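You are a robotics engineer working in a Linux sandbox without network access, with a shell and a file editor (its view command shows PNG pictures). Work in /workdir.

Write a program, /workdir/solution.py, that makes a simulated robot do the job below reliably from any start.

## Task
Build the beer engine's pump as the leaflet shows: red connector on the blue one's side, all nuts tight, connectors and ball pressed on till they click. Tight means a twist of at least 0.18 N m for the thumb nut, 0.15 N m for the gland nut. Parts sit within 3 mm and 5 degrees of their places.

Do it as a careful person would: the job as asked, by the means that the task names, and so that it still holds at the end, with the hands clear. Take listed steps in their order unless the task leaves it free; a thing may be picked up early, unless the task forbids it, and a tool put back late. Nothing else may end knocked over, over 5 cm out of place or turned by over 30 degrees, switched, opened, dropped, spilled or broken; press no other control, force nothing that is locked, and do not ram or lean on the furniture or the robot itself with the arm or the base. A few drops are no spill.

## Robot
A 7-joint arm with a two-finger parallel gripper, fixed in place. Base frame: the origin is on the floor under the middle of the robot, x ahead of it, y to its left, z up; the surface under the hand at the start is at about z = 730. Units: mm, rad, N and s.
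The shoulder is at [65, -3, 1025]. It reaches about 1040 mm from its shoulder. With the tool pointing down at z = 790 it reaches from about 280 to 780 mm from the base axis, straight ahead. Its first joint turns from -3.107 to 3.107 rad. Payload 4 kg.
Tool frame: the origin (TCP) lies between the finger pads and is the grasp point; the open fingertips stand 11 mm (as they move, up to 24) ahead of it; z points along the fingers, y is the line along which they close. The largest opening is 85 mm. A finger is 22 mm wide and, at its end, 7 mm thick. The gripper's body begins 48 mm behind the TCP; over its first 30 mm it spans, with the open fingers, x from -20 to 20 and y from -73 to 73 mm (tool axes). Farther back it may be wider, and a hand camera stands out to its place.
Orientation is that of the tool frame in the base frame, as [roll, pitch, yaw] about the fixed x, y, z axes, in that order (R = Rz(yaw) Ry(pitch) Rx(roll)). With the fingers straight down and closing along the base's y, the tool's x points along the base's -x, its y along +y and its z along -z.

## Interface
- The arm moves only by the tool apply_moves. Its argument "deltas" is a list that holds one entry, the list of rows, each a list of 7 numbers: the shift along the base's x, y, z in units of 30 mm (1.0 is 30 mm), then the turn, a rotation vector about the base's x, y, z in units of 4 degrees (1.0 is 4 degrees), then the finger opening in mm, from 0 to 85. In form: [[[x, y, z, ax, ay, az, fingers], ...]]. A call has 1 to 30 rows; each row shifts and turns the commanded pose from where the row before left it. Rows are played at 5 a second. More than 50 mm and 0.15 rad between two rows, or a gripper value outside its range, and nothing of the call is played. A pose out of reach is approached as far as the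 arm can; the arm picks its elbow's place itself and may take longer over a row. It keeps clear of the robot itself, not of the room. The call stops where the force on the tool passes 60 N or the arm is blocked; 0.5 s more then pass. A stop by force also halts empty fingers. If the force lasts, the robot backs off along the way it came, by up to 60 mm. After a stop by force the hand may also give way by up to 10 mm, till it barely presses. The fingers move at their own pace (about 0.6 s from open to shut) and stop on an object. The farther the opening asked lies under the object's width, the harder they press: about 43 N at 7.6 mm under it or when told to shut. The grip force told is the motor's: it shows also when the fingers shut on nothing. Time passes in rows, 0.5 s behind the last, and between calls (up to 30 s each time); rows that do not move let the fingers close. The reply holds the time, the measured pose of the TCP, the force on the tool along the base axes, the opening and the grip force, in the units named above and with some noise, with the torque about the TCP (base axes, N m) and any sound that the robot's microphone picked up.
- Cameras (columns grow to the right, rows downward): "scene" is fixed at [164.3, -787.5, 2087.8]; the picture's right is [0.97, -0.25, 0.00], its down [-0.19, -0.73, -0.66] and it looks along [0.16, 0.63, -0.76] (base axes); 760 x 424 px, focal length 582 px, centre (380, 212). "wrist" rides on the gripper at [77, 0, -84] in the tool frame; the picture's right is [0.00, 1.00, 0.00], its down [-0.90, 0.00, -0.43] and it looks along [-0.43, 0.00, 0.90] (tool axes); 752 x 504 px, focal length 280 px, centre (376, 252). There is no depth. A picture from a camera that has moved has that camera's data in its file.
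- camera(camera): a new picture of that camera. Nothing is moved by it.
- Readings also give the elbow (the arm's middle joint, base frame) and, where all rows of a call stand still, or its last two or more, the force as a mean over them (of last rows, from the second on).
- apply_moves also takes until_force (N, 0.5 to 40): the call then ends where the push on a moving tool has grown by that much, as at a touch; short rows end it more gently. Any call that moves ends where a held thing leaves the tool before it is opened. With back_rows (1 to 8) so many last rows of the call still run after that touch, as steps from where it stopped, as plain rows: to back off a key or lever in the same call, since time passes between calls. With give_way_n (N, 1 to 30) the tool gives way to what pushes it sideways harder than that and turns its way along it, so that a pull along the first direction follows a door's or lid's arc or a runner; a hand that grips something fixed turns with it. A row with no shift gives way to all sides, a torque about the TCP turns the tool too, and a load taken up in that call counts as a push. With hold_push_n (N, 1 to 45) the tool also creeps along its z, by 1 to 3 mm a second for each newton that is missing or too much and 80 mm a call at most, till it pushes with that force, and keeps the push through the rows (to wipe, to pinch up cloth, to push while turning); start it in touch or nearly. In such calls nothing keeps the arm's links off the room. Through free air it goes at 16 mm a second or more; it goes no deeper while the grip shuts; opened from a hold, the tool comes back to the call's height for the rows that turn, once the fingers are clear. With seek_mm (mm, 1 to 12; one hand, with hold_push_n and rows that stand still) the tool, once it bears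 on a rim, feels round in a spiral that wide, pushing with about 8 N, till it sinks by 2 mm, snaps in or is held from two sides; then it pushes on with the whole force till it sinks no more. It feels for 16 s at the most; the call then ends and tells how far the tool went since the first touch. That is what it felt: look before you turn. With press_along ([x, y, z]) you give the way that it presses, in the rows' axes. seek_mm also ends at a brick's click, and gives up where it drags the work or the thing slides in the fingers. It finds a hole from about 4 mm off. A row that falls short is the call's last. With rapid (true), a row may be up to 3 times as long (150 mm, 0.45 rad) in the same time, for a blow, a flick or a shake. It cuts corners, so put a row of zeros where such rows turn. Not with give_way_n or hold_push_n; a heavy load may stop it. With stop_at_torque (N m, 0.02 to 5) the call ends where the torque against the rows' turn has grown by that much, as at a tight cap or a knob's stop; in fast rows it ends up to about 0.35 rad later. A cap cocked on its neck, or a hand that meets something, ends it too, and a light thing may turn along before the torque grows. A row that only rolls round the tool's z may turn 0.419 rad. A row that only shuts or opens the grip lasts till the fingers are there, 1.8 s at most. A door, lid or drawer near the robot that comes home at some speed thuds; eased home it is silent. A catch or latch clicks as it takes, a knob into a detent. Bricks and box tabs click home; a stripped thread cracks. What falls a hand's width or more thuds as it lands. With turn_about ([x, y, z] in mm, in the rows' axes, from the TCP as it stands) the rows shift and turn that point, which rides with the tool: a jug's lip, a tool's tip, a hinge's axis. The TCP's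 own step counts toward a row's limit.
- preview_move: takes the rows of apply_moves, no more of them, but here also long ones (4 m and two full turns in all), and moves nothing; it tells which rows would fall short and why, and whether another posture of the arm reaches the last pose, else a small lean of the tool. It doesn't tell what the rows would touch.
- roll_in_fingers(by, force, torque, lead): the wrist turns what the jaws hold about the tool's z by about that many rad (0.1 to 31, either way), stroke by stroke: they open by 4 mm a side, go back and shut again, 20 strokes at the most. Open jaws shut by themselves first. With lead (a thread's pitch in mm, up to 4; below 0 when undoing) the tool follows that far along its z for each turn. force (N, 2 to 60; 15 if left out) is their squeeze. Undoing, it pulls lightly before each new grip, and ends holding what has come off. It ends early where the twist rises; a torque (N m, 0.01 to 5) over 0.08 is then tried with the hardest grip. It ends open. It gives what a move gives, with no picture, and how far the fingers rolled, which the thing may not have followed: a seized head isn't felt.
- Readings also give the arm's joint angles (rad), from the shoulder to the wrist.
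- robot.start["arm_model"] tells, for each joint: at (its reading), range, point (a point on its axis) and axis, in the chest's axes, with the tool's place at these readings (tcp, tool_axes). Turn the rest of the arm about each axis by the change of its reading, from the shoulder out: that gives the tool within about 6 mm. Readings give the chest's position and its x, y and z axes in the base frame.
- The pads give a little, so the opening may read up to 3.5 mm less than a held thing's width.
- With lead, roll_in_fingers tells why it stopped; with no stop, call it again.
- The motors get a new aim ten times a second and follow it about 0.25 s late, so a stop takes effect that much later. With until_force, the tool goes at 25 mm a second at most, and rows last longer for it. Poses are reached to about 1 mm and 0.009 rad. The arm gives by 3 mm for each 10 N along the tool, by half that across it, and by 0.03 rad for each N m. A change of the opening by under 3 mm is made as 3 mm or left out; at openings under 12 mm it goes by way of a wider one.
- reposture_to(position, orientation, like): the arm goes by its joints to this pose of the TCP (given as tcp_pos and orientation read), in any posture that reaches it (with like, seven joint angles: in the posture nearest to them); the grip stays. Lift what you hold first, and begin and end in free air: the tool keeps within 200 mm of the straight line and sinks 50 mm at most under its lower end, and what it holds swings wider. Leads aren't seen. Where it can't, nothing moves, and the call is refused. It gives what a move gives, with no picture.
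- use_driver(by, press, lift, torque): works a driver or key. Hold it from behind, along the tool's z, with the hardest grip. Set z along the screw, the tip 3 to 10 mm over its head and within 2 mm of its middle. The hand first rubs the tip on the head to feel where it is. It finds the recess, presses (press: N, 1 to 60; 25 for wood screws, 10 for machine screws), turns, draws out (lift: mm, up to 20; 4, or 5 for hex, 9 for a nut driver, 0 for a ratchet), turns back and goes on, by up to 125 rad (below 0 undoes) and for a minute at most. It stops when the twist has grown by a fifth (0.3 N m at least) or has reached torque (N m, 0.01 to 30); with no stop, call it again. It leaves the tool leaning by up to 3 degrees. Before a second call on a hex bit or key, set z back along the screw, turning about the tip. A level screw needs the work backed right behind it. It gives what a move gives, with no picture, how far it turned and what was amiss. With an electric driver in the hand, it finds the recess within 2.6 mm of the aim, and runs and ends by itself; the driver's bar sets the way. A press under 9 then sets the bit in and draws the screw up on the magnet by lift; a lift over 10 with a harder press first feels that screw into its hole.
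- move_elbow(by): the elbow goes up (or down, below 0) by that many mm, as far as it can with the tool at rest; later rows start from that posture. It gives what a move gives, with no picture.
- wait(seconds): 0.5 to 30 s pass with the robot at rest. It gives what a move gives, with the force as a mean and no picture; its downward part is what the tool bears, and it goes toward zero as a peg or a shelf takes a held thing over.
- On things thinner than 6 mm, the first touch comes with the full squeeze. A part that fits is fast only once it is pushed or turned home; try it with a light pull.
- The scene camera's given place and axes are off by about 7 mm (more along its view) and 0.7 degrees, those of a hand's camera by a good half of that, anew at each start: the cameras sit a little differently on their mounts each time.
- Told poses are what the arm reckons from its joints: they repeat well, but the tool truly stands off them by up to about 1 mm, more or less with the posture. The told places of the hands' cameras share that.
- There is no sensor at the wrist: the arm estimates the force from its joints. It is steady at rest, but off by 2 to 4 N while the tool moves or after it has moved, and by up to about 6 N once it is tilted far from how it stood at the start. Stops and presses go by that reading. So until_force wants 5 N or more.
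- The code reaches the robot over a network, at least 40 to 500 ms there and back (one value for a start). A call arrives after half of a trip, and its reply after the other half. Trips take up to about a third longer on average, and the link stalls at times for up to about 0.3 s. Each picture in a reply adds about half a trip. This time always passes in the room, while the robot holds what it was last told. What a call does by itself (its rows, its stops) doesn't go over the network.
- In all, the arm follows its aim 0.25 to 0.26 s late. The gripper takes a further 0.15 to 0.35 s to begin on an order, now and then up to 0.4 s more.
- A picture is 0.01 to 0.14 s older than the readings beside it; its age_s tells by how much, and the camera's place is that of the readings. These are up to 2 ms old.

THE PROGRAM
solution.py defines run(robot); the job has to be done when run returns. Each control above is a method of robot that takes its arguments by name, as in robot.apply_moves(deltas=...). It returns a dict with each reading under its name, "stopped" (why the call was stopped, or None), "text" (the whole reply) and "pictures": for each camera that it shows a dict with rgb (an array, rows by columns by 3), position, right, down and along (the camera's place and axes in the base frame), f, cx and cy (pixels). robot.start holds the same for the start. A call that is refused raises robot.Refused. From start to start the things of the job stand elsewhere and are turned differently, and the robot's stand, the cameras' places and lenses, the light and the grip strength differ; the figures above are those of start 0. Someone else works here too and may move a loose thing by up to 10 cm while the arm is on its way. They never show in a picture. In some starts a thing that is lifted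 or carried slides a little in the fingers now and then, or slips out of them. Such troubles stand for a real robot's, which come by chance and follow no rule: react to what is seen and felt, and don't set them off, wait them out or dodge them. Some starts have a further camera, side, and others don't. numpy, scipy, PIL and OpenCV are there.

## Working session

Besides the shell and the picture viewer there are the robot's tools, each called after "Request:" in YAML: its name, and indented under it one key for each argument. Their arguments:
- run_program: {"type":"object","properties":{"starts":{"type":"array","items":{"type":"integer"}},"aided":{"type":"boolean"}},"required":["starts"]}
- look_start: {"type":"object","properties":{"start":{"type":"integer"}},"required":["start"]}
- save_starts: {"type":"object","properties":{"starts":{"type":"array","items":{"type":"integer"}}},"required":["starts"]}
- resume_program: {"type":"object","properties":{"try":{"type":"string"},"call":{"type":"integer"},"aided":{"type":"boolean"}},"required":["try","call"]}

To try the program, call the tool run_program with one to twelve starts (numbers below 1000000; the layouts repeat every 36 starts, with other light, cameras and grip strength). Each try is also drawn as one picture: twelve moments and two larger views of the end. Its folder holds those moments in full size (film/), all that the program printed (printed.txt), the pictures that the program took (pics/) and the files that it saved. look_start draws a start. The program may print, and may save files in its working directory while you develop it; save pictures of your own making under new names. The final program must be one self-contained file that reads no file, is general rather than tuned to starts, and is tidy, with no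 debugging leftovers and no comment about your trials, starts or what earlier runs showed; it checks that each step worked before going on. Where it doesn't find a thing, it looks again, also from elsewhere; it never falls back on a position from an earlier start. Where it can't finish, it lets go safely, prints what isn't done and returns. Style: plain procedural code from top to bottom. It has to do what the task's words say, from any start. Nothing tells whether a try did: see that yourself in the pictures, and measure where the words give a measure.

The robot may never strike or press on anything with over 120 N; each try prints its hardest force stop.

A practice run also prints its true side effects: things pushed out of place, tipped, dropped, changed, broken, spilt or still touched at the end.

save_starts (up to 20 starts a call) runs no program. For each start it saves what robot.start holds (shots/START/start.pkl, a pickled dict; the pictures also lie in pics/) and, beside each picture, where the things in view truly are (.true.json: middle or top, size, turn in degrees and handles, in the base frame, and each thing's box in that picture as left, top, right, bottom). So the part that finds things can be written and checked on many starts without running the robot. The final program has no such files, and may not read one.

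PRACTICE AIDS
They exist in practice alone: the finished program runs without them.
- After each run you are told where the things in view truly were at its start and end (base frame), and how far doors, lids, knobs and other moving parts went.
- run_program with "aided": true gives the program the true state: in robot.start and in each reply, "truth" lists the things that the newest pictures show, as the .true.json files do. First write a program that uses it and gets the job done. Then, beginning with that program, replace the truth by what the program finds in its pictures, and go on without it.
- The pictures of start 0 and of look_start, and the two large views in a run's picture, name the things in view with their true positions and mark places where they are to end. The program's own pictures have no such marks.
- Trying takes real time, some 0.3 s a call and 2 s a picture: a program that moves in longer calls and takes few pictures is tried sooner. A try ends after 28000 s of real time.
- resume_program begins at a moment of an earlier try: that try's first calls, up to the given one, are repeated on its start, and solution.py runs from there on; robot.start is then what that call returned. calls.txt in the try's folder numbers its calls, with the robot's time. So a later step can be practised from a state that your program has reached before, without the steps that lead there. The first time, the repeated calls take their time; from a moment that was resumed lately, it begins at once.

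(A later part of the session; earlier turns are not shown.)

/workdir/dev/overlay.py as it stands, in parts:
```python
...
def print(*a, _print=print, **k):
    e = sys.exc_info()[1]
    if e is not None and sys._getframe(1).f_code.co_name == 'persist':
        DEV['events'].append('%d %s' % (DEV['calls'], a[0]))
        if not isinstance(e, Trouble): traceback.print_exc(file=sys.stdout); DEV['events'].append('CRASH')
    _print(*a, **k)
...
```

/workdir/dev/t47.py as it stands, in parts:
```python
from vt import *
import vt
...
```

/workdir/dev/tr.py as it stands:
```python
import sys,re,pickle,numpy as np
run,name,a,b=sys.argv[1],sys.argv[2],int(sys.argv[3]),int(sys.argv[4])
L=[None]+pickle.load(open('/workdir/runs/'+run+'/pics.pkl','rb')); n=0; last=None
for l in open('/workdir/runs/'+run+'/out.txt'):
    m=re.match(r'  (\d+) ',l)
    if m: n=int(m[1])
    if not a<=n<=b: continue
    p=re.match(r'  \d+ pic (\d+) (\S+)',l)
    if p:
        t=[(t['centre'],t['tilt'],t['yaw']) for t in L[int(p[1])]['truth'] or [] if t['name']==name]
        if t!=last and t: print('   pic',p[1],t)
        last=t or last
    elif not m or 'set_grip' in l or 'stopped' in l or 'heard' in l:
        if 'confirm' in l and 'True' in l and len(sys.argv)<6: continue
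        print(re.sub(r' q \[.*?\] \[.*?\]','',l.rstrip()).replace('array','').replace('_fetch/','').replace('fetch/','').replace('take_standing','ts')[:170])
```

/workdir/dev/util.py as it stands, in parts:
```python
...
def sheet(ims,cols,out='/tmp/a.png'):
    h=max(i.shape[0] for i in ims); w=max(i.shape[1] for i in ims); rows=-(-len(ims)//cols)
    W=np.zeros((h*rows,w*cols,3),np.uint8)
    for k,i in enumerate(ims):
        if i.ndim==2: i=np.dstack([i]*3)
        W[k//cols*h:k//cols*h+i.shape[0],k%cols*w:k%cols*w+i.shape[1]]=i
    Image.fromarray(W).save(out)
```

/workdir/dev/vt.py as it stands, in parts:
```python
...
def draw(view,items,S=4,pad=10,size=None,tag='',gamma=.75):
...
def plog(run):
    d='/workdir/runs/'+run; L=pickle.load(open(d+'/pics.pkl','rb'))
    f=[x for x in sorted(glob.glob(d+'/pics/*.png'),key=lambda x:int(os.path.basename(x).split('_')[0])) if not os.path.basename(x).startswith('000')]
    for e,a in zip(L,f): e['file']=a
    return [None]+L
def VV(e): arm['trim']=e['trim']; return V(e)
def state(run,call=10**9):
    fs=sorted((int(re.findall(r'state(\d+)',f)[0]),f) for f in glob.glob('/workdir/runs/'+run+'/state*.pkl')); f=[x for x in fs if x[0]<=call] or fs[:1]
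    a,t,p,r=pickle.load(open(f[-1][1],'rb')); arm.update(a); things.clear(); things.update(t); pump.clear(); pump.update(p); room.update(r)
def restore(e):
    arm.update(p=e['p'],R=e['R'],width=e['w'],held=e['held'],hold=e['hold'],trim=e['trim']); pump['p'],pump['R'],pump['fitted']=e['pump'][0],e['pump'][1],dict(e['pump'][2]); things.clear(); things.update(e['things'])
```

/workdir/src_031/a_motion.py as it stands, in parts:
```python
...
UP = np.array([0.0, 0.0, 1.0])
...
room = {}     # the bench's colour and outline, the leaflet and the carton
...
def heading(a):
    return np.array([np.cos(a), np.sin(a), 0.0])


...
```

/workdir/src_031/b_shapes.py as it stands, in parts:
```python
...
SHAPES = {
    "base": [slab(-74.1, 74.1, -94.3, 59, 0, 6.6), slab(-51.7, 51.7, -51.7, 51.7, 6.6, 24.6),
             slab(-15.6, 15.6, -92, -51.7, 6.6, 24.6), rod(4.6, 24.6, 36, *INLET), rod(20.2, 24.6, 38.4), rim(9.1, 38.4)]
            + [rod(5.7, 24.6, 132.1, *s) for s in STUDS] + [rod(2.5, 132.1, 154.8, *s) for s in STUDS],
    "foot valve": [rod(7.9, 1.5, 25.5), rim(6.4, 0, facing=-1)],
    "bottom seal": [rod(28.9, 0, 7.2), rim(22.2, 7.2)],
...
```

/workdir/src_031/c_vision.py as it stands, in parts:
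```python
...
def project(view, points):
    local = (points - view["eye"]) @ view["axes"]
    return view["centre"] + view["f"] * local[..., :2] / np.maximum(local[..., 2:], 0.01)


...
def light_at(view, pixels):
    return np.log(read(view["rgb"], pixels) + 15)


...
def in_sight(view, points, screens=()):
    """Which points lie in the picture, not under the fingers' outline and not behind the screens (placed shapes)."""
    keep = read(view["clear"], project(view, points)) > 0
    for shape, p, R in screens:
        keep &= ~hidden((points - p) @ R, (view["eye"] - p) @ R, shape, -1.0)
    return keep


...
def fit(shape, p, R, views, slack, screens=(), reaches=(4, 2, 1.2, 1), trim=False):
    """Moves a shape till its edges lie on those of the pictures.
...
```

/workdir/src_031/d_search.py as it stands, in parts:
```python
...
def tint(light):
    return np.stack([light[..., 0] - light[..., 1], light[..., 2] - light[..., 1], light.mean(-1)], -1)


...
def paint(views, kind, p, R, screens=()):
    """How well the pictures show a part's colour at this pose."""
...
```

Request:
run_program:
  starts: [1020,1021,1022,1023,1024,1025,1026,1027,1028,1029,1030,1031]

```text
start 1020: the program ran to its end; ended at 1952 s after 668 calls; force stops 0; side effects: none; picture: runs/031_start1020/film.png
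truly, at the start (base frame, mm): pump base middle [371.0, 462.0, 808.0], turned -129.0 degrees; foot valve middle [-10.0, 620.0, 743.0], turned -110.0 degrees; bottom seal middle [333.0, 744.0, 734.0], turned -124.0 degrees; pump barrel middle [272.0, 621.0, 777.0], turned -124.0 degrees; piston middle [158.0, 774.0, 810.0], turned -36.0 degrees; flap valve middle [109.0, 659.0, 736.0], turned 165.0 degrees; top seal middle [181.0, 488.0, 734.0], turned 72.0 degrees; top block middle [599.0, 385.0, 747.0], turned -163.0 degrees; gland seal middle [689.0, 229.0, 734.0], turned 31.0 degrees; thumb nut middle [211.0, 413.0, 737.0], turned 112.0 degrees; thumb nut middle [379.0, 227.0, 737.0], turned 12.0 degrees; thumb nut middle [244.0, 289.0, 737.0], turned -46.0 degrees; thumb nut middle [619.0, 144.0, 737.0], turned 18.0 degrees; gland nut middle [286.0, 341.0, 741.0], turned 141.0 degrees; rod ball middle [512.0, 210.0, 739.0], turned -118.0 degrees; inlet connector middle [350.0, 306.0, 739.0], turned 24.0 degrees
truly, at the end (base frame, mm): pump base middle [371.0, 462.0, 808.0], turned -129.0 degrees; bottom seal middle [384.0, 452.0, 760.0], turned -144.0 degrees; pump barrel middle [385.0, 451.0, 811.0], turned -141.0 degrees; piston middle [385.0, 451.0, 851.0], turned -66.0 degrees; top block middle [385.0, 451.0, 871.0], turned -129.0 degrees; thumb nut middle [441.0, 457.0, 882.0], turned 63.0 degrees; thumb nut middle [390.0, 395.0, 882.0], turned -6.0 degrees; thumb nut middle [379.0, 507.0, 882.0], turned -74.0 degrees; thumb nut middle [328.0, 445.0, 882.0], turned 41.0 degrees; gland nut middle [385.0, 451.0, 891.0], turned 162.0 degrees; rod ball middle [385.0, 451.0, 934.0], turned -58.0 degrees; inlet connector middle [326.0, 499.0, 776.0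], turned -127.0 degrees; outlet connector middle [355.0, 476.0, 895.0], turned -129.0 degrees; leaflet middle [617.0, 638.0, 863.0], turned -46.0 degrees
16 fitted;

start 1021: the program ran to its end; ended at 2064 s after 735 calls; force stops 0; side effects: none; picture: runs/031_start1021/film.png
truly, at the start (base frame, mm): pump base middle [353.0, 294.0, 808.0], turned -46.0 degrees; foot valve middle [498.0, 595.0, 743.0], turned -128.0 degrees; bottom seal middle [140.0, 463.0, 734.0], turned 146.0 degrees; pump barrel middle [410.0, 432.0, 777.0], turned 20.0 degrees; piston middle [374.0, 504.0, 810.0], turned 154.0 degrees; flap valve middle [278.0, 391.0, 736.0], turned 128.0 degrees; top seal middle [29.0, 642.0, 734.0], turned 36.0 degrees; top block middle [550.0, 324.0, 747.0], turned -137.0 degrees; gland seal middle [636.0, 115.0, 734.0], turned -40.0 degrees; thumb nut middle [609.0, 533.0, 737.0], turned 101.0 degrees; thumb nut middle [530.0, 153.0, 737.0], turned 158.0 degrees; thumb nut middle [439.0, 213.0, 737.0], turned 54.0 degrees; thumb nut middle [700.0, 300.0, 737.0], turned 157.0 degrees; gland nut middle [642.0, 9.0, 741.0], turned 37.0 degrees; rod ball middle [616.0, 385.0, 739.0], turned -27.0 degrees; inlet connector middle [464.0, 109.0, 739.0], turned -51.0 degrees
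truly, at the end (base frame, mm): pump base middle [354.0, 294.0, 808.0], turned -46.0 degrees; bottom seal middle [366.0, 307.0, 760.0], turned 110.0 degrees; pump barrel middle [367.0, 307.0, 811.0], turned 5.0 degrees; top block middle [367.0, 307.0, 871.0], turned -46.0 degrees; thumb nut middle [368.0, 363.0, 882.0], turned 88.0 degrees; thumb nut middle [423.0, 305.0, 882.0], turned 149.0 degrees; thumb nut middle [310.0, 307.0, 882.0], turned 41.0 degrees; thumb nut middle [366.0, 250.0, 882.0], turned 172.0 degrees; gland nut middle [367.0, 307.0, 891.0], turned 61.0 degrees; rod ball middle [367.0, 306.0, 934.0], turned -65.0 degrees; inlet connector middle [312.0, 253.0, 776.0], turned 92.0 degrees; outlet connector middle [338.0, 280.0, 895.0], turned -44.0 degrees
16 fitted;

start 1022: the program ran to its end; ended at 1728 s after 652 calls; force stops 0; side effects: none; picture: runs/031_start1022/film.png
truly, at the start (base frame, mm): pump base middle [422.0, 297.0, 808.0], turned -138.0 degrees; foot valve middle [239.0, 310.0, 743.0], turned -80.0 degrees; bottom seal middle [196.0, 377.0, 734.0], turned -113.0 degrees; pump barrel middle [177.0, 536.0, 777.0], turned -95.0 degrees; piston middle [303.0, 356.0, 810.0], turned 139.0 degrees; flap valve middle [465.0, 450.0, 736.0], turned 105.0 degrees; top seal middle [592.0, 394.0, 734.0], turned -145.0 degrees; top block middle [575.0, 216.0, 747.0], turned 32.0 degrees; gland seal middle [504.0, 400.0, 734.0], turned -161.0 degrees; thumb nut middle [312.0, 243.0, 737.0], turned 41.0 degrees; thumb nut middle [861.0, 117.0, 737.0], turned -160.0 degrees; thumb nut middle [652.0, 105.0, 737.0], turned -163.0 degrees; thumb nut middle [625.0, 57.0, 737.0], turned -166.0 degrees; gland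 nut middle [634.0, 302.0, 741.0], turned -53.0 degrees; rod ball middle [408.0, 126.0, 739.0], turned 153.0 degrees; inlet connector middle [502.0, 75.0, 739.0], turned -118.0 degrees
truly, at the end (base frame, mm): pump base middle [422.0, 296.0, 808.0], turned -138.0 degrees; bottom seal middle [434.0, 283.0, 760.0], turned -138.0 degrees; pump barrel middle [435.0, 284.0, 811.0], turned -133.0 degrees; piston middle [435.0, 283.0, 851.0], turned 121.0 degrees; top block middle [434.0, 284.0, 871.0], turned -138.0 degrees; thumb nut middle [437.0, 340.0, 882.0], turned -12.0 degrees; thumb nut middle [378.0, 286.0, 882.0], turned -155.0 degrees; thumb nut middle [431.0, 227.0, 882.0], turned -169.0 degrees; thumb nut middle [491.0, 281.0, 882.0], turned -173.0 degrees; gland nut middle [434.0, 284.0, 891.0], turned -145.0 degrees; rod ball middle [435.0, 283.0, 934.0], turned -29.0 degrees; outlet connector middle [408.0, 313.0, 894.0], turned 3.0 degrees
16 fitted; flap valve@177 heard: thud

start 1023: the program ran to its end; ended at 2771 s after 1246 calls; force stops 0; side effects: none; picture: runs/031_start1023/film.png
truly, at the start (base frame, mm): pump base middle [508.0, 51.0, 808.0], turned 97.0 degrees; foot valve middle [370.0, 248.0, 743.0], turned 11.0 degrees; bottom seal middle [375.0, 390.0, 734.0], turned -70.0 degrees; pump barrel middle [597.0, 354.0, 777.0], turned 40.0 degrees; piston middle [516.0, 381.0, 810.0], turned -62.0 degrees; flap valve middle [459.0, 286.0, 736.0], turned -172.0 degrees; top seal middle [797.0, 314.0, 734.0], turned 65.0 degrees; top block middle [625.0, -230.0, 747.0], turned -178.0 degrees; gland seal middle [457.0, -246.0, 734.0], turned 65.0 degrees; thumb nut middle [411.0, 220.0, 737.0], turned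 -77.0 degrees; thumb nut middle [568.0, -433.0, 737.0], turned 179.0 degrees; thumb nut middle [409.0, -93.0, 737.0], turned -38.0 degrees; thumb nut middle [677.0, -400.0, 737.0], turned -15.0 degrees; gland nut middle [510.0, -518.0, 741.0], turned -82.0 degrees; rod ball middle [390.0, -463.0, 739.0], turned -164.0 degrees; inlet connector middle [461.0, -147.0, 739.0], turned 132.0 degrees
truly, at the end (base frame, mm): pump base middle [508.0, 51.0, 808.0], turned 98.0 degrees; bottom seal middle [491.0, 48.0, 760.0], turned -111.0 degrees; pump barrel middle [491.0, 48.0, 811.0], turned 18.0 degrees; piston middle [490.0, 48.0, 851.0], turned -95.0 degrees; top block middle [491.0, 49.0, 871.0], turned 98.0 degrees; thumb nut middle [446.0, 83.0, 882.0], turned -122.0 degrees; thumb nut middle [456.0, 3.0, 882.0], turned -173.0 degrees; thumb nut middle [536.0, 14.0, 882.0], turned -79.0 degrees; thumb nut middle [525.0, 93.0, 882.0], turned 29.0 degrees; gland nut middle [491.0, 49.0, 891.0], turned -42.0 degrees; rod ball middle [490.0, 48.0, 934.0], turned -63.0 degrees; inlet connector middle [566.0, 59.0, 776.0], turned -133.0 degrees; outlet connector middle [530.0, 54.0, 895.0], turned -121.0 degrees
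16 fitted; flap valve@169 heard: thud; 244 top seal: it does not show on the fingers; 381 top seal: it does not show on the fingers; 475 top seal: it does not show on the fingers; 617 top seal: it does not show on the fingers; 665 top seal: it does not show on the fingers

start 1024: the program ran to its end; ended at 2749 s after 947 calls; force stops 0; side effects: none; picture: runs/031_start1024/film.png
truly, at the start (base frame, mm): pump base middle [431.0, 443.0, 808.0], turned -143.0 degrees; foot valve middle [469.0, 179.0, 743.0], turned -130.0 degrees; bottom seal middle [292.0, 655.0, 734.0], turned -159.0 degrees; pump barrel middle [519.0, 575.0, 777.0], turned 132.0 degrees; piston middle [421.0, 619.0, 810.0], turned 61.0 degrees; flap valve middle [184.0, 513.0, 736.0], turned -175.0 degrees; top seal middle [108.0, 712.0, 734.0], turned 149.0 degrees; top block middle [816.0, 377.0, 747.0], turned 61.0 degrees; gland seal middle [716.0, 31.0, 734.0], turned 73.0 degrees; thumb nut middle [585.0, 116.0, 737.0], turned -134.0 degrees; thumb nut middle [794.0, 157.0, 737.0], turned 115.0 degrees; thumb nut middle [762.0, 199.0, 737.0], turned -47.0 degrees; thumb nut middle [499.0, 302.0, 737.0], turned 139.0 degrees; gland nut middle [644.0, 43.0, 741.0], turned 147.0 degrees; rod ball middle [645.0, 250.0, 739.0], turned 159.0 degrees; inlet connector middle [700.0, 228.0, 739.0], turned -132.0 degrees
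truly, at the end (base frame, mm): pump base middle [430.0, 443.0, 808.0], turned -142.0 degrees; bottom seal middle [441.0, 430.0, 760.0], turned 169.0 degrees; pump barrel middle [440.0, 430.0, 811.0], turned 114.0 degrees; piston middle [440.0, 429.0, 851.0], turned 48.0 degrees; top block middle [441.0, 429.0, 871.0], turned -143.0 degrees; thumb nut middle [433.0, 373.0, 882.0], turned -125.0 degrees; thumb nut middle [385.0, 437.0, 882.0], turned 123.0 degrees; thumb nut middle [497.0, 422.0, 882.0], turned -27.0 degrees; thumb nut middle [448.0, 485.0, 882.0], turned 125.0 degrees; gland nut middle [441.0, 429.0, 891.0], turned -109.0 degrees; rod ball middle [440.0, 430.0, 934.0], turned -62.0 degrees; inlet connector middle [395.0, 490.0, 776.0], turned -144.0 degrees; outlet connector middle [417.0, 460.0, 895.0], turned -16.0 degrees
16 fitted; barrel@105 stopped in row 5: the held thing left the tool; the commande; 106 barrel: it slipped out of the fingers; flap valve@303 heard: thud; top block@352 stopped in row 7: the held thing left the tool; the commande; 353 top block: it slipped out of the fingers; top block@400 stopped in row 5: the held thing left the tool; the commande; 401 top block: it slipped out of the fingers; thumb nut 3@515 stopped in row 5: the held thing left the tool; the commande; 516 thumb nut 3: it slipped out of

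start 1025: the program ran to its end; ended at 1852 s after 686 calls; force stops 0; side effects: none; picture: runs/031_start1025/film.png
truly, at the start (base frame, mm): pump base middle [510.0, 388.0, 808.0], turned -25.0 degrees; foot valve middle [191.0, 439.0, 743.0], turned 130.0 degrees; bottom seal middle [267.0, 414.0, 734.0], turned -20.0 degrees; pump barrel middle [340.0, 640.0, 777.0], turned -173.0 degrees; piston middle [379.0, 566.0, 810.0], turned 60.0 degrees; flap valve middle [154.0, 608.0, 736.0], turned 35.0 degrees; top seal middle [276.0, 280.0, 734.0], turned 164.0 degrees; top block middle [659.0, 266.0, 747.0], turned -62.0 degrees; gland seal middle [346.0, 189.0, 734.0], turned -162.0 degrees; thumb nut middle [164.0, 369.0, 737.0], turned 131.0 degrees; thumb nut middle [684.0, 70.0, 737.0], turned -132.0 degrees; thumb nut middle [403.0, 108.0, 737.0], turned -35.0 degrees; thumb nut middle [390.0, 293.0, 737.0], turned -65.0 degrees; gland nut middle [491.0, 16.0, 741.0], turned -71.0 degrees; rod ball middle [455.0, 241.0, 739.0], turned -77.0 degrees; inlet connector middle [477.0, 145.0, 739.0], turned 79.0 degrees
truly, at the end (base frame, mm): pump base middle [510.0, 388.0, 808.0], turned -25.0 degrees; bottom seal middle [517.0, 403.0, 760.0], turned -15.0 degrees; pump barrel middle [518.0, 404.0, 811.0], turned -176.0 degrees; piston middle [518.0, 404.0, 851.0], turned 44.0 degrees; top block middle [518.0, 404.0, 871.0], turned -25.0 degrees; thumb nut middle [464.0, 385.0, 882.0], turned 60.0 degrees; thumb nut middle [498.0, 457.0, 882.0], turned -105.0 degrees; thumb nut middle [570.0, 423.0, 882.0], turned -46.0 degrees; thumb nut middle [536.0, 351.0, 882.0], turned -18.0 degrees; gland nut middle [518.0, 404.0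, 891.0], turned -29.0 degrees; rod ball middle [518.0, 404.0, 934.0], turned -134.0 degrees; outlet connector middle [501.0, 369.0, 894.0], turned 97.0 degrees; leaflet middle [675.0, 530.0, 863.0], turned -45.0 degrees
16 fitted; ball@591 stopped in row 1: the held thing left the tool; the commande; 592 ball: it slipped out of the fingers

start 1026: the program ran to its end; ended at 2156 s after 828 calls; force stops 0; side effects: none; picture: runs/031_start1026/film.png
truly, at the start (base frame, mm): pump base middle [414.0, 434.0, 808.0], turned -116.0 degrees; foot valve middle [108.0, 514.0, 743.0], turned -67.0 degrees; bottom seal middle [250.0, 568.0, 734.0], turned -19.0 degrees; pump barrel middle [206.0, 440.0, 777.0], turned 103.0 degrees; piston middle [418.0, 698.0, 810.0], turned -71.0 degrees; flap valve middle [171.0, 510.0, 736.0], turned -67.0 degrees; top seal middle [120.0, 641.0, 734.0], turned -110.0 degrees; top block middle [745.0, -6.0, 747.0], turned -46.0 degrees; gland seal middle [321.0, 538.0, 734.0], turned 101.0 degrees; thumb nut middle [774.0, 223.0, 737.0], turned 113.0 degrees; thumb nut middle [361.0, 302.0, 737.0], turned -1.0 degrees; thumb nut middle [379.0, 172.0, 737.0], turned -9.0 degrees; thumb nut middle [447.0, 118.0, 737.0], turned -143.0 degrees; gland nut middle [516.0, -3.0, 741.0], turned -59.0 degrees; rod ball middle [654.0, 84.0, 739.0], turned -60.0 degrees; inlet connector middle [557.0, 308.0, 739.0], turned -117.0 degrees
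truly, at the end (base frame, mm): pump base middle [415.0, 434.0, 808.0], turned -116.0 degrees; bottom seal middle [431.0, 427.0, 760.0], turned -25.0 degrees; pump barrel middle [431.0, 427.0, 811.0], turned 98.0 degrees; piston middle [432.0, 427.0, 851.0], turned -83.0 degrees; top block middle [431.0, 427.0, 871.0], turned -116.0 degrees; thumb nut middle [412.0, 480.0, 882.0], turned 129.0 degrees; thumb nut middle [484.0, 445.0, 882.0], turned 2.0 degrees; thumb nut middle [449.0, 373.0, 882.0], turned -19.0 degrees; thumb nut middle [377.0, 408.0, 882.0], turned -140.0 degrees; gland nut middle [431.0, 427.0, 891.0], turned -94.0 degrees; rod ball middle [432.0, 427.0, 934.0], turned 82.0 degrees; inlet connector middle [362.0, 460.0, 776.0], turned 22.0 degrees; outlet connector middle [396.0, 444.0, 894.0], turned -44.0 degrees; leaflet middle [690.0, 552.0, 863.0], turned -43.0 degrees
16 fitted; piston@165 stopped in row 7: the held thing left the tool; the commande; 166 piston: it slipped out of the fingers; 244 top seal: it does not show on the fingers; 564 blue connector: it slipped out of the fingers; ball@745 stopped in row 7: the held thing left the tool; the commande; 746 ball: it slipped out of the fingers

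start 1027: the program ran to its end; ended at 1992 s after 707 calls; force stops 0; side effects: none; picture: runs/031_start1027/film.png
truly, at the start (base frame, mm): pump base middle [384.0, 384.0, 808.0], turned -45.0 degrees; foot valve middle [471.0, 555.0, 743.0], turned -52.0 degrees; bottom seal middle [264.0, 266.0, 734.0], turned -7.0 degrees; pump barrel middle [321.0, 543.0, 777.0], turned 160.0 degrees; piston middle [299.0, 781.0, 810.0], turned 130.0 degrees; flap valve middle [245.0, 592.0, 736.0], turned -3.0 degrees; top seal middle [409.0, 731.0, 734.0], turned 57.0 degrees; top block middle [589.0, 315.0, 747.0], turned -62.0 degrees; gland seal middle [376.0, 223.0, 734.0], turned 136.0 degrees; thumb nut middle [235.0, 429.0, 737.0], turned -46.0 degrees; thumb nut middle [555.0, 451.0, 737.0], turned -86.0 degrees; thumb nut middle [484.0, 126.0, 737.0], turned -77.0 degrees; thumb nut middle [654.0, -37.0, 737.0], turned 1.0 degrees; gland nut middle [469.0, 466.0, 741.0], turned -20.0 degrees; rod ball middle [528.0, 212.0, 739.0], turned 58.0 degrees; inlet connector middle [511.0, 74.0, 739.0], turned 88.0 degrees
truly, at the end (base frame, mm): pump base middle [384.0, 384.0, 808.0], turned -45.0 degrees; bottom seal middle [396.0, 396.0, 760.0], turned -10.0 degrees; pump barrel middle [396.0, 397.0, 811.0], turned 145.0 degrees; piston middle [396.0, 397.0, 851.0], turned 105.0 degrees; top block middle [397.0, 397.0, 871.0], turned -45.0 degrees; thumb nut middle [453.0, 396.0, 882.0], turned -98.0 degrees; thumb nut middle [396.0, 453.0, 882.0], turned -129.0 degrees; thumb nut middle [396.0, 340.0, 882.0], turned -81.0 degrees; thumb nut middle [340.0, 396.0, 882.0], turned -1.0 degrees; gland nut middle [397.0, 397.0,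 891.0], turned -46.0 degrees; rod ball middle [396.0, 397.0, 934.0], turned 137.0 degrees; inlet connector middle [342.0, 343.0, 776.0], turned -53.0 degrees; outlet connector middle [369.0, 369.0, 894.0], turned 63.0 degrees; leaflet middle [654.0, 581.0, 863.0], turned -52.0 degrees
16 fitted; flap valve@182 heard: thud; thumb nut 2@313 stopped in row 7: the held thing left the tool; the commande; 314 thumb nut 2: it slipped out of the fingers

start 1028: the program ran to its end; ended at 1908 s after 656 calls; force stops 0; side effects: none; picture: runs/031_start1028/film.png
truly, at the start (base frame, mm): pump base middle [415.0, 312.0, 808.0], turned -78.0 degrees; foot valve middle [556.0, 463.0, 743.0], turned -90.0 degrees; bottom seal middle [158.0, 664.0, 734.0], turned -25.0 degrees; pump barrel middle [101.0, 511.0, 777.0], turned -166.0 degrees; piston middle [326.0, 608.0, 810.0], turned -11.0 degrees; flap valve middle [54.0, 623.0, 736.0], turned 150.0 degrees; top seal middle [277.0, 433.0, 734.0], turned 134.0 degrees; top block middle [614.0, 216.0, 747.0], turned -103.0 degrees; gland seal middle [219.0, 368.0, 734.0], turned -24.0 degrees; thumb nut middle [635.0, 19.0, 737.0], turned -3.0 degrees; thumb nut middle [508.0, 165.0, 737.0], turned 107.0 degrees; thumb nut middle [547.0, -15.0, 737.0], turned -23.0 degrees; thumb nut middle [289.0, 210.0, 737.0], turned 112.0 degrees; gland nut middle [376.0, 106.0, 741.0], turned 29.0 degrees; rod ball middle [684.0, 302.0, 739.0], turned 160.0 degrees; inlet connector middle [691.0, 3.0, 739.0], turned -67.0 degrees
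truly, at the end (base frame, mm): pump base middle [415.0, 312.0, 808.0], turned -78.0 degrees; bottom seal middle [431.0, 315.0, 760.0], turned -94.0 degrees; pump barrel middle [432.0, 316.0, 811.0], turned 114.0 degrees; piston middle [432.0, 316.0, 851.0], turned -39.0 degrees; flap valve middle [432.0, 315.0, 799.0], turned 117.0 degrees; top block middle [432.0, 316.0, 871.0], turned -78.0 degrees; thumb nut middle [401.0, 268.0, 882.0], turned 7.0 degrees; thumb nut middle [479.0, 285.0, 882.0], turned 66.0 degrees; thumb nut middle [384.0, 346.0, 882.0], turned 52.0 degrees; thumb nut middle [462.0, 363.0, 882.0], turned 85.0 degrees; gland nut middle [432.0, 316.0, 891.0], turned 9.0 degrees; rod ball middle [433.0, 316.0, 934.0], turned -26.0 degrees; inlet connector middle [357.0, 300.0, 776.0], turned 155.0 degrees; outlet connector middle [394.0, 307.0, 895.0], turned -180.0 degrees; leaflet middle [658.0, 577.0, 863.0], turned -48.0 degrees
16 fitted; flap valve@168 stopped in row 13: the held thing left the tool; the command; 169 flap valve: it slipped out of the fingers; flap valve@214 heard: thud

start 1029: the program ran to its end; ended at 1808 s after 693 calls; force stops 0; side effects: none; picture: runs/031_start1029/film.png
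truly, at the start (base frame, mm): pump base middle [427.0, 490.0, 808.0], turned -48.0 degrees; foot valve middle [300.0, 583.0, 743.0], turned 179.0 degrees; bottom seal middle [41.0, 725.0, 734.0], turned -149.0 degrees; pump barrel middle [224.0, 550.0, 777.0], turned 100.0 degrees; piston middle [348.0, 711.0, 810.0], turned -61.0 degrees; flap valve middle [4.0, 573.0, 736.0], turned 47.0 degrees; top seal middle [150.0, 672.0, 734.0], turned 117.0 degrees; top block middle [577.0, 413.0, 747.0], turned -34.0 degrees; gland seal middle [166.0, 456.0, 734.0], turned -62.0 degrees; thumb nut middle [309.0, 420.0, 737.0], turned 87.0 degrees; thumb nut middle [210.0, 371.0, 737.0], turned 105.0 degrees; thumb nut middle [239.0, 325.0, 737.0], turned -102.0 degrees; thumb nut middle [592.0, 254.0, 737.0], turned -52.0 degrees; gland nut middle [672.0, 117.0, 741.0], turned -94.0 degrees; rod ball middle [507.0, 197.0, 739.0], turned 17.0 degrees; inlet connector middle [529.0, 86.0, 739.0], turned -78.0 degrees
truly, at the end (base frame, mm): pump base middle [427.0, 490.0, 808.0], turned -48.0 degrees; top block middle [441.0, 501.0, 871.0], turned -48.0 degrees; thumb nut middle [437.0, 445.0, 882.0], turned 62.0 degrees; thumb nut middle [496.0, 499.0, 882.0], turned 50.0 degrees; thumb nut middle [383.0, 505.0, 882.0], turned -179.0 degrees; thumb nut middle [443.0, 558.0, 882.0], turned -58.0 degrees; gland nut middle [441.0, 501.0, 891.0], turned -68.0 degrees; rod ball middle [441.0, 502.0, 934.0], turned 140.0 degrees; outlet connector middle [411.0, 476.0, 895.0], turned -44.0 degrees; leaflet middle [559.0, 758.0, 863.0], turned -41.0 degrees
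16 fitted; flap valve@226 heard: thud

start 1030: the program ran to its end; ended at 1810 s after 664 calls; force stops 0; side effects: none; picture: runs/031_start1030/film.png
truly, at the start (base frame, mm): pump base middle [581.0, 90.0, 808.0], turned 86.0 degrees; foot valve middle [293.0, 23.0, 743.0], turned 158.0 degrees; bottom seal middle [405.0, 158.0, 734.0], turned 59.0 degrees; pump barrel middle [576.0, 282.0, 777.0], turned -127.0 degrees; piston middle [430.0, 443.0, 810.0], turned -111.0 degrees; flap valve middle [694.0, 353.0, 736.0], turned -43.0 degrees; top seal middle [341.0, 287.0, 734.0], turned -108.0 degrees; top block middle [403.0, -271.0, 747.0], turned 126.0 degrees; gland seal middle [344.0, -94.0, 734.0], turned 88.0 degrees; thumb nut middle [275.0, 122.0, 737.0], turned -25.0 degrees; thumb nut middle [402.0, 43.0, 737.0], turned -87.0 degrees; thumb nut middle [399.0, -133.0, 737.0], turned 78.0 degrees; thumb nut middle [490.0, -426.0, 737.0], turned -99.0 degrees; gland nut middle [642.0, -38.0, 741.0], turned -59.0 degrees; rod ball middle [520.0, -20.0, 739.0], turned 79.0 degrees; inlet connector middle [524.0, -67.0, 739.0], turned 95.0 degrees
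truly, at the end (base frame, mm): pump base middle [581.0, 90.0, 808.0], turned 86.0 degrees; bottom seal middle [564.0, 92.0, 760.0], turned 36.0 degrees; pump barrel middle [564.0, 91.0, 811.0], turned -159.0 degrees; piston middle [565.0, 91.0, 851.0], turned -154.0 degrees; flap valve middle [564.0, 90.0, 799.0], turned -65.0 degrees; top block middle [564.0, 91.0, 871.0], turned 87.0 degrees; thumb nut middle [521.0, 54.0, 882.0], turned 62.0 degrees; thumb nut middle [606.0, 129.0, 882.0], turned -59.0 degrees; thumb nut middle [526.0, 134.0, 882.0], turned 77.0 degrees; thumb nut middle [601.0, 49.0, 882.0], turned -118.0 degrees; gland nut middle [564.0, 91.0, 891.0], turned -33.0 degrees; rod ball middle [565.0, 91.0, 934.0], turned -135.0 degrees; inlet connector middle [640.0, 86.0, 776.0], turned 92.0 degrees; outlet connector middle [603.0, 89.0, 895.0], turned -144.0 degrees; leaflet middle [795.0, -23.0, 863.0], turned -90.0 degrees
16 fitted;

start 1031: the program ran to its end; ended at 803 s after 411 calls; force stops 0; side effects: none; picture: runs/031_start1031/film.png
truly, at the start (base frame, mm): pump base middle [514.0, 380.0, 808.0], turned 40.0 degrees; bottom seal middle [289.0, 672.0, 734.0], turned 153.0 degrees; pump barrel middle [243.0, 450.0, 777.0], turned -142.0 degrees; piston middle [198.0, 624.0, 810.0], turned -127.0 degrees; flap valve middle [434.0, 567.0, 736.0], turned -125.0 degrees; top seal middle [346.0, 538.0, 734.0], turned -154.0 degrees; top block middle [386.0, 258.0, 747.0], turned -145.0 degrees; gland seal middle [488.0, 230.0, 734.0], turned -157.0 degrees; thumb nut middle [508.0, 155.0, 737.0], turned 69.0 degrees; thumb nut middle [677.0, 5.0, 737.0], turned -71.0 degrees; thumb nut middle [652.0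, 300.0, 737.0], turned -142.0 degrees; thumb nut middle [706.0, -64.0, 737.0], turned 52.0 degrees; gland nut middle [607.0, 142.0, 741.0], turned -58.0 degrees; rod ball middle [547.0, 104.0, 739.0], turned 36.0 degrees; inlet connector middle [755.0, 222.0, 739.0], turned 125.0 degrees; outlet connector middle [602.0, 29.0, 739.0], turned 57.0 degrees
truly, at the end (base frame, mm): pump base middle [514.0, 380.0, 808.0], turned 40.0 degrees; foot valve middle [503.0, 393.0, 769.0], turned 9.0 degrees; bottom seal middle [502.0, 393.0, 760.0], turned 125.0 degrees; pump barrel middle [243.0, 450.0, 777.0], turned -142.0 degrees; piston middle [198.0, 624.0, 810.0], turned -127.0 degrees; flap valve middle [434.0, 567.0, 736.0], turned -125.0 degrees; top seal middle [346.0, 538.0, 734.0], turned -154.0 degrees; top block middle [386.0, 258.0, 747.0], turned -145.0 degrees; gland seal middle [488.0, 230.0, 734.0], turned -157.0 degrees; thumb nut middle [508.0, 155.0, 737.0], turned 69.0 degrees; thumb nut middle [677.0, 5.0, 737.0], turned -71.0 degrees; thumb nut middle [652.0, 300.0, 737.0], turned -142.0 degrees; thumb nut middle [706.0, -64.0, 737.0], turned 52.0 degrees; gland nut middle [607.0, 142.0, 741.0], turned -58.0 degrees; rod ball middle [547.0, 104.0, 739.0], turned 36.0 degrees; inlet connector middle [755.0, 222.0, 739.0], turned 125.0 degrees
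2 fitted; 139 barrel: it is not to be found; 192 barrel: it is not to be found; 247 barrel: it is not to be found; 301 barrel: it is not to be found; 355 barrel: it is not to be found; 409 barrel: it is not to be found
```

```bash
cd /workdir; grep -n "search\|==\|: it\|survey \[" runs/031_start1031/out.txt | cut -c1-150 | head -60; grep " pic " runs/031_start1031/out.txt | head -60 | tr '\n' ';' | cut -c1-3000
```

```text
23:    > search base [500.78 392.03 730.  ] [0. 0. 1.] 0.69
39:    > search foot valve [282.11 334.05 730.  ] [0. 0. 1.] 0.85
40:    > search bottom seal [287.23 668.64 730.  ] [0. 0. 1.] 0.68
41:    > search piston [196.68 620.78 730.  ] [0. 0. 1.] 0.66
42:    > search flap valve [431.97 566.69 730.  ] [0. 0. 1.] 0.83
43:    > search top seal [345.5  536.17 730.  ] [0. 0. 1.] 0.84
44:    > search top block [387.41 255.97 730.  ] [0. 0. 1.] 0.79
45:    > search thumb nut 1 [652.45 301.16 730.  ] [0. 0. 1.] 0.92
46:    > search thumb nut 2 [675.79   3.54 730.  ] [0. 0. 1.] 0.66
47:    > search thumb nut 3 [510.02 155.27 730.  ] [0. 0. 1.] 0.63
48:    > search thumb nut 4 [704.81 -64.81 730.  ] [0. 0. 1.] 0.62
49:    > search gland seal [489.67 229.21 730.  ] [0. 0. 1.] 0.89
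50:    > search gland nut [609.12 142.34 730.  ] [0. 0. 1.] 0.7
51:    > search blue connector [741.37 211.84 739.31] [0.81 0.59 0.  ] 0.63
52:    > search red connector [584.35  38.44 739.31] [ 0.85 -0.53  0.  ] 0.56
53:    > search barrel [211.65 482.08 730.  ] [0. 0. 1.] 0.07
54:    > search ball [537.95 116.86 737.61] [ 0.67 -0.73  0.12] 0.63
79:    > search barrel [199.28 465.06 730.  ] [0. 0. 1.] 0.07
80:    > survey [502.4  392.93 730.  ] [ 2.14 -3.34 -0.27 -1.51  0.24 -4.32] 15 10
81:== foot valve 61
119:== bottom seal 87
159:== barrel 115
184:    > search barrel [191.39 471.48 730.  ] [0. 0. 1.] 0.07
185:barrel: it is not to be found
195:    > search barrel [749.35 201.65 754.96] [-0.74 -0.68  0.  ] 0.37
202:    > search barrel [579.76 355.48 754.96] [ 0.83 -0.55  0.  ] 0.2
211:    > search barrel [749.55 201.37 754.96] [-0.73 -0.68  0.  ] 0.38
218:    > search barrel [654.03 283.03 754.96] [-0.68  0.74  0.  ] 0.22
243:    > search barrel [ 79.24 747.63 754.96] [0.7  0.72 0.  ] 0.21
244:barrel: it is not to be found
255:    > search barrel [748.96 201.94 754.96] [-0.73 -0.68  0.  ] 0.38
263:    > search barrel [650.4  326.43 754.96] [-0.73 -0.68  0.  ] 0.29
272:    > search barrel [749.3  201.56 754.96] [-0.73 -0.68  0.  ] 0.37
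279:    > search barrel [577.09 351.96 754.96] [ 0.86 -0.52  0.  ] 0.22
304:    > search barrel [451.08 535.8  754.96] [0.72 0.69 0.  ] 0.18
305:barrel: it is not to be found
315:    > search barrel [679.34 137.68 754.96] [0.73 0.69 0.  ] 0.35
322:    > search barrel [562.46 295.07 754.96] [-0.74 -0.68  0.  ] 0.2
332:    > search barrel [744.42 207.53 754.96] [-0.75 -0.66  0.  ] 0.35
339:    > search barrel [652.99 283.15 754.96] [-0.67  0.74  0.  ] 0.21
364:    > search barrel [217.33 457.34 754.96] [-0.86  0.51  0.  ] 0.18
365:barrel: it is not to be found
376:    > search barrel [748.97 202.19 754.96] [-0.73 -0.68  0.  ] 0.37
383:    > search barrel [654.25 281.86 754.96] [-0.68  0.74  0.  ] 0.22
392:    > search barrel [748.97 201.86 754.96] [-0.74 -0.68  0.  ] 0.38
399:    > search barrel [652.16 284.64 754.96] [-0.67  0.74  0.  ] 0.22
424:    > search barrel [137.39 509.8  754.96] [ 0.83 -0.55  0.  ] 0.18
425:barrel: it is not to be found
435:    > search barrel [679.23 137.48 754.96] [0.73 0.69 0.  ] 0.37
442:    > search barrel [607.81 -40.84 754.96] [0.87 0.49 0.  ] 0.23
452:    > search barrel [748.18 202.13 754.96] [-0.74 -0.67  0.  ] 0.36
459:    > search barrel [653.82 282.52 754.96] [-0.67  0.74  0.  ] 0.22
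484:    > search barrel [ 86.01 753.99 754.96] [0.7  0.72 0.  ] 0.21
485:barrel: it is not to be found
  4 pic 1 survey/look_from/look;  6 pic 2 survey/look_from/look;  8 pic 3 survey/look_from/look;  10 pic 4 survey/look_from/look;  12 pic 5 survey/look_from/look;  14 pic 6 survey/look_from/look;  16 pic 7 survey/look_from/look;  18 pic 8 survey/look_from/look;  20 pic 9 survey/look_from/look;  22 pic 10 survey/look_from/look;  24 pic 11 survey/look_from/look;  26 pic 12 survey/look_from/look;  28 pic 13 survey/look_from/look;  30 pic 14 survey/look_from/look;  32 pic 15 survey/look_from/look;  34 pic 16 survey/look_from/look;  37 pic 17 survey/look_from/look;  39 pic 18 survey/sweep/look_from/look;  41 pic 19 survey/sweep/look_from/look;  43 pic 20 survey/sweep/look_from/look;  45 pic 21 survey/sweep/look_from/look;  47 pic 22 survey/sweep/look_from/look;  49 pic 23 survey/sweep/look_from/look;  51 pic 24 survey/sweep/look_from/look;  53 pic 25 survey/sweep/look_from/look;  55 pic 26 survey/sweep/look_from/look;  57 pic 27 survey/sweep/look_from/look;  59 pic 28 survey/sweep/look_from/look;  61 pic 29 survey/sweep/look_from/look;  63 pic 30 take_standing/take/look_from/look;  66 pic 31 take_standing/take/look;  72 pic 32 take_standing/take/look;  74 pic 33 bring/look;  76 pic 34 bring/look;  85 pic 35 seen_in_place/inspect/look_from/look;  87 pic 36 seen_in_place/inspect/look_from/look;  90 pic 37 take_standing/take/look_from/look;  93 pic 38 take_standing/take/look;  100 pic 39 take_standing/take/look;  103 pic 40 bring/look;  105 pic 41 bring/look;  113 pic 42 seen_in_place/inspect/look_from/look;  115 pic 43 seen_in_place/inspect/look_from/look;  117 pic 44 take_standing/find/sweep/look_from/look;  119 pic 45 take_standing/find/sweep/look_from/look;  121 pic 46 take_standing/find/sweep/look_from/look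;  123 pic 47 take_standing/find/sweep/look_from/look;  125 pic 48 take_standing/find/sweep/look_from/look;  127 pic 49 take_standing/find/sweep/look_from/look;  129 pic 50 take_standing/find/sweep/look_from/look;  131 pic 51 take_standing/find/sweep/look_from/look;  133 pic 52 take_standing/find/sweep/look_from/look;  135 pic 53 take_standing/find/sweep/look_from/look;  137 pic 54 take_standing/find/sweep/look_from/look;  139 pic 55 take_standing/find/sweep/look_from/look;  142 pic 56 find/look_round/look_from/look;  144 pic 57 find/look_round/look_from/look;  146 pic 58 find/look_round/look_from/look;  148 pic 59 find/look_round/look_from/look;  150 pic 60 find/look_round/look_from/look;
```

```bash
cd /workdir; python3 dev/tr.py 031_start1023 "top seal" 170 800 | cut -c1-170 | head -120
```

```text
    > refit_pump 0.17 [489.24  48.8  730.  ] 0.85
    > seen_in_place flap valve True [-0.43 -1.36 63.  ] [0.78, 0.76] 0.37 []
== top seal 174
  185 299s ts/move_aside/take_anyhow/take/set_grip   ('tcp', ([793.2, 314.5, 762.2])) F [ 0.8 -0.4  1.1] w 31.6 0.0
    > check_hold top seal [ 1.41 -0.42  0.52] 0.46
  193 311s ts/move_aside/set_down/let_go/set_grip   ('tcp', ([534.1, 249. , 760.2])) F [ 0.8 -0.3  1. ] w 13.6 0.1
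    > search top seal None False 0.0
    > search top seal None False 0.0
    > search top seal [793.65 314.42 730.  ] [0. 0. 1.] 0.76
    > search top seal [794.22 314.68 730.  ] [0. 0. 1.] 0.84
    > confirm top seal False [794.22 314.68 730.  ] [0. 0. 1.] 0.84
  241 373s ts/move_aside/take_anyhow/take/set_grip   ('tcp', ([792.6, 313.6, 762.4])) F [0.3 1.5 1.5] w 31.6 0.3
top seal: it does not show on the fingers
  250 386s free_hand/set_down/let_go/set_grip   ('tcp', ([534.5, 250.6, 761.3])) F [0.5 0.1 1.6] w 13.6 0.1
== top seal 251
    > search top seal None False 0.0
    > search top seal None False 0.0
    > search top seal [794.01 314.24 730.  ] [0. 0. 1.] 0.84
    > search top seal [794.1  314.37 730.  ] [0. 0. 1.] 0.85
    > confirm top seal False [794.1  314.37 730.  ] [0. 0. 1.] 0.85
  287 445s ts/move_aside/take_anyhow/take/set_grip   ('tcp', ([793. , 314.4, 762.3])) F [1.4 0.2 1. ] w 31.6 0.1
    > check_hold top seal [1.41 0.05 0.52] 0.49
  295 457s ts/move_aside/set_down/let_go/set_grip   ('tcp', ([534.4, 249.3, 763.9])) F [1.4 0.1 1. ] w 13.6 0.2
    > search top seal None False 0.0
    > search top seal None False 0.0
    > search top seal [793.5 314.4 730. ] [0. 0. 1.] 0.82
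    > search top seal [793.82 314.71 730.  ] [0. 0. 1.] 0.86
    > confirm top seal False [793.82 314.71 730.  ] [0. 0. 1.] 0.86
  333 517s ts/move_aside/take_anyhow/take/set_grip   ('tcp', ([792.1, 314.1, 762.3])) F [1.4 0.8 0.1] w 32.1 0.1
    > check_hold top seal [1.33 0.09 0.48] 0.46
  341 529s ts/move_aside/set_down/let_go/set_grip   ('tcp', ([534.7, 249.6, 762.8])) F [2.1 0.8 0.7] w 14.0 0.1
    > search top seal None False 0.0
    > search top seal None False 0.0
    > search top seal [793.49 314.21 730.  ] [0. 0. 1.] 0.83
    > search top seal [793.41 314.48 730.  ] [0. 0. 1.] 0.84
    > confirm top seal False [793.41 314.48 730.  ] [0. 0. 1.] 0.84
  378 588s ts/move_aside/take_anyhow/take/set_grip   ('tcp', ([792.2, 314.7, 762.1])) F [ 1.5 -1.   2.1] w 32.1 0.0
top seal: it does not show on the fingers
  387 601s free_hand/set_down/let_go/set_grip   ('tcp', ([535.3, 251. , 760.9])) F [1.3 0.7 0.3] w 14.0 0.1
== top seal 388
    > search top seal None False 0.0
    > search top seal None False 0.0
    > search top seal [792.97 314.67 730.  ] [0. 0. 1.] 0.85
    > search top seal [793.17 314.79 730.  ] [0. 0. 1.] 0.83
    > confirm top seal False [793.17 314.79 730.  ] [0. 0. 1.] 0.83
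  425 660s ts/move_aside/take_anyhow/take/set_grip   ('tcp', ([791.8, 314.6, 762.2])) F [1.6 0.6 0.9] w 31.6 0.2
    > check_hold top seal [0.66 0.53 0.24] 0.45
  433 672s ts/move_aside/set_down/let_go/set_grip   ('tcp', ([535.4, 250.2, 763.7])) F [0.6 1.5 0.7] w 13.6 0.1
    > search top seal None False 0.0
    > search top seal None False 0.0
    > search top seal [792.72 314.7  730.  ] [0. 0. 1.] 0.84
    > search top seal [793.08 314.87 730.  ] [0. 0. 1.] 0.84
    > confirm top seal False [793.08 314.87 730.  ] [0. 0. 1.] 0.84
  472 735s ts/move_aside/take_anyhow/take/set_grip   ('tcp', ([790.7, 315. , 762. ])) F [2.2 1.4 2.4] w 31.6 0.1
top seal: it does not show on the fingers
  481 749s free_hand/set_down/let_go/set_grip   ('tcp', ([536.5, 249.1, 760.9])) F [1.3 1.  0. ] w 13.6 0.0
== top seal 482
    > search top seal None False 0.0
    > search top seal None False 0.0
    > search top seal [791.84 315.35 730.  ] [0. 0. 1.] 0.82
    > search top seal [792.07 315.48 730.  ] [0. 0. 1.] 0.86
    > confirm top seal False [792.07 315.48 730.  ] [0. 0. 1.] 0.86
  520 812s ts/move_aside/take_anyhow/take/set_grip   ('tcp', ([790.6, 315.2, 762.1])) F [2.2 0.5 2.6] w 31.6 0.0
    > check_hold top seal [ 0.95 -0.32  0.35] 0.46
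  528 824s ts/move_aside/set_down/let_go/set_grip   ('tcp', ([535.5, 251.2, 761. ])) F [0.  0.3 0.1] w 14.0 0.1
    > search top seal None False 0.0
    > search top seal [728.94 306.47 730.  ] [0. 0. 1.] 0.09
    > search top seal [791.07 315.47 730.  ] [0. 0. 1.] 0.83
    > search top seal [791.25 315.51 730.  ] [0. 0. 1.] 0.85
    > confirm top seal False [791.25 315.51 730.  ] [0. 0. 1.] 0.85
  567 885s ts/move_aside/take_anyhow/take/set_grip   ('tcp', ([789.6, 314.9, 762.4])) F [ 2.6 -0.4  1.7] w 32.3 0.2
    > check_hold top seal [1.35 0.06 0.49] 0.5
  575 898s ts/move_aside/set_down/let_go/set_grip   ('tcp', ([535.3, 249.1, 760.8])) F [ 1.2  1.  -0.5] w 14.4 0.1
    > search top seal None False 0.0
    > search top seal [729.4  309.92 730.  ] [0. 0. 1.] 0.09
    > search top seal [790.95 315.14 730.  ] [0. 0. 1.] 0.82
    > search top seal [791.16 315.43 730.  ] [0. 0. 1.] 0.86
    > confirm top seal False [791.16 315.43 730.  ] [0. 0. 1.] 0.86
  614 958s ts/move_aside/take_anyhow/take/set_grip   ('tcp', ([789.4, 315.4, 761.9])) F [1.2 0.7 2.1] w 31.6 0.0
top seal: it does not show on the fingers
  623 972s free_hand/set_down/let_go/set_grip   ('tcp', ([537. , 252.1, 760.8])) F [ 1.8 -0.4  1.7] w 13.6 0.0
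== top seal 624
    > search top seal None False 0.0
    > search top seal [728.96 318.43 730.  ] [0. 0. 1.] 0.09
    > search top seal [790.39 315.48 730.  ] [0. 0. 1.] 0.86
    > search top seal [790.79 315.64 730.  ] [0. 0. 1.] 0.87
    > confirm top seal False [790.8  315.64 730.  ] [0. 0. 1.] 0.87
  662 1032s ts/move_aside/take_anyhow/take/set_grip   ('tcp', ([789.7, 315.6, 762.4])) F [1.4 1.6 1.4] w 32.3 0.6
top seal: it does not show on the fingers
  671 1045s free_hand/set_down/let_go/set_grip   ('tcp', ([538.2, 250.8, 762.9])) F [1.  0.4 0.6] w 14.4 0.0
== top seal 672
    > search top seal None False 0.0
    > search top seal [732.65 313.78 730.  ] [0. 0. 1.] 0.09
    > search top seal [790.41 315.48 730.  ] [0. 0. 1.] 0.85
    > search top seal [790.45 315.88 730.  ] [0. 0. 1.] 0.84
    > confirm top seal False [790.44 315.88 730.  ] [0. 0. 1.] 0.84
  710 1108s ts/move_aside/take_anyhow/take/set_grip   ('tcp', ([789.2, 316. , 760.9])) F [ 2.1  0.9 -0.2] w 32.1 0.1
    > check_hold top seal [ 0.04 -0.89  0.02] 0.81
  718 1120s ts/move_aside/set_down/let_go/set_grip   ('tcp', ([538.3, 249.2, 761.1])) F [ 0.  -0.7  0.3] w 13.6 0.0
  729 1131s ts/take/set_grip   ('tcp', ([538.7, 250.2, 758.3])) F [ 0.1 -0.5  0.5] w 32.3 0.1
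    > check_hold top seal [-0.29  0.06 -0.  ] 0.76
    > check_hold top seal [ 0.15  0.04 -0.  ] 0.79
    > refit_pump 0.13 [489.26  48.8  730.  ] 0.87
    > sight top seal [-0.62 -1.1 ] 0.81
    > check_hold top seal [-0.11  0.33  0.  ] 0.74
    > sight top seal [-0.64 -1.13] 0.88
  746 1153s let_go/set_grip   ('tcp', ([491.1,  48. , 882.3])) F [-1.3  0.1  0.3] w 15.5 0.2
    > refit_pump 0.07 [489.18  48.81 730.  ] 0.87
    > seen_in_place top seal True [ -0.96  -1.33 123.  ] [0.83, 0.83] 0.76 []
== top block 751
  761 1173s ts/take/set_grip   ('tcp', ([ 624. , -228.8,  777.9])) F [-0.1  0.3  0.7] w 23.7 38.7
    > check_hold top block [0.15 0.42 0.  ] 0.88
    > check_hold top block [0.02 0.1  0.  ] 0.83
    > refit_pump 0.51 [488.81  48.87 730.  ] 0.95
    > sight top block [-0.53 -1.84] 0.0
  769 1187s feel_in/lower  until_force=8 ('part', ([ -0.65,  -2.09, 166.7 ])) F [ 0.3  1.  -2.6] w 23.7 38.4 stopped in row 15: the force on the tool changed by as much a
    > check_hold top block [0.32 0.26 0.  ] 0.85
  773 1191s feel_in/lower  until_force=8 ('part', ([ -0.66,  -2.66, 166.7 ])) F [-0.7 -0.1  0.1] w 23.7 38.9 stopped in row 4: the force on the tool changed by as much as
  782 1202s feel_in/lower  until_force=10 ('part', ([  0.06,   0.23, 134.5 ])) F [-0.4  0.2 -2.6] w 23.7 39.1 stopped in row 10: the force on the tool changed by as much 
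    > check_hold top block [-0.02  0.66 -0.  ] 0.76
```

```bash
cd /workdir/dev; cat > t48.py <<'E'
from vt import *
import vt
ims=[]
run='031_start1031'; L=plog(run); state(run,115); n='barrel'; print(room['tint'])
p=np.array([242.5,449.,730]); R=np.eye(3)
e=L[44]; restore(e)
vs={i:VV(L[i]) for i in list(range(1,30))+list(range(44,56))}
for i,v in vs.items():
    if in_sight(v,np.array([p+UP*10,p+UP*90])).all():
        pts=np.array([p+r*heading(a)+UP*10 for a in np.arange(0,6.28,.3) for r in (0,10,20)])
        out=np.array([p+r*heading(a) for a in np.arange(0,6.28,.3) for r in (45,)])
        T=tint(light_at(v,project(v,pts)))-room['tint']; O=tint(light_at(v,project(v,out)))-room['tint']
        print(i,int(np.linalg.norm(v['eye']-p)),np.median(T,0).round(3),np.median(O,0).round(3),round(paint([v],n,p,R),2),round(fit(SHAPES[n],p,R,[v],[4,4,0,0,0,0])[2],2))
        ims.append(draw(v,[(SHAPES[n],p,R)],size=300,pad=30,tag=str(i),gamma=1))
sheet(ims[:15],5)
E
sed -i 's/^from vt import \*/from vt import *\nnp.set_printoptions(precision=3)/' t48.py; python3 t48.py
```

```text
[-0.042 -0.065  4.87 ]
3 536 [-0.035 -0.006 -0.254] [-0.006 -0.004  0.009] 0.2 0.62
4 443 [ 0.068 -0.059 -0.134] [ 0.    -0.004  0.05 ] 0.01 0.74
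5 431 [ 0.016  0.001 -0.116] [ 0.004 -0.    -0.027] 0.01 0.68
11 491 [-0.019 -0.02  -0.202] [ 0.002 -0.005 -0.001] 0.08 0.65
15 457 [-0.039 -0.004 -0.261] [-0.004 -0.003  0.013] 0.25 0.67
26 504 [-0.044 -0.007 -0.266] [-0.005 -0.003 -0.025] 0.34 0.69
27 388 [-0.008 -0.023 -0.197] [-0.    -0.005  0.034] 0.06 0.7
28 339 [ 0.021 -0.002 -0.19 ] [ 0.008 -0.003 -0.047] 0.01 0.57
29 393 [ 0.001 -0.035 -0.227] [-0.    -0.001  0.001] 0.02 0.72
52 504 [-0.047 -0.004 -0.283] [-0.005 -0.004 -0.032] 0.32 0.69
53 387 [-0.008 -0.021 -0.216] [ 0.001 -0.003  0.016] 0.05 0.7
54 339 [ 0.021 -0.006 -0.186] [ 0.006 -0.003 -0.027] 0.01 0.59
55 393 [ 0.001 -0.035 -0.172] [ 0.002 -0.001  0.043] 0.01 0.7
```

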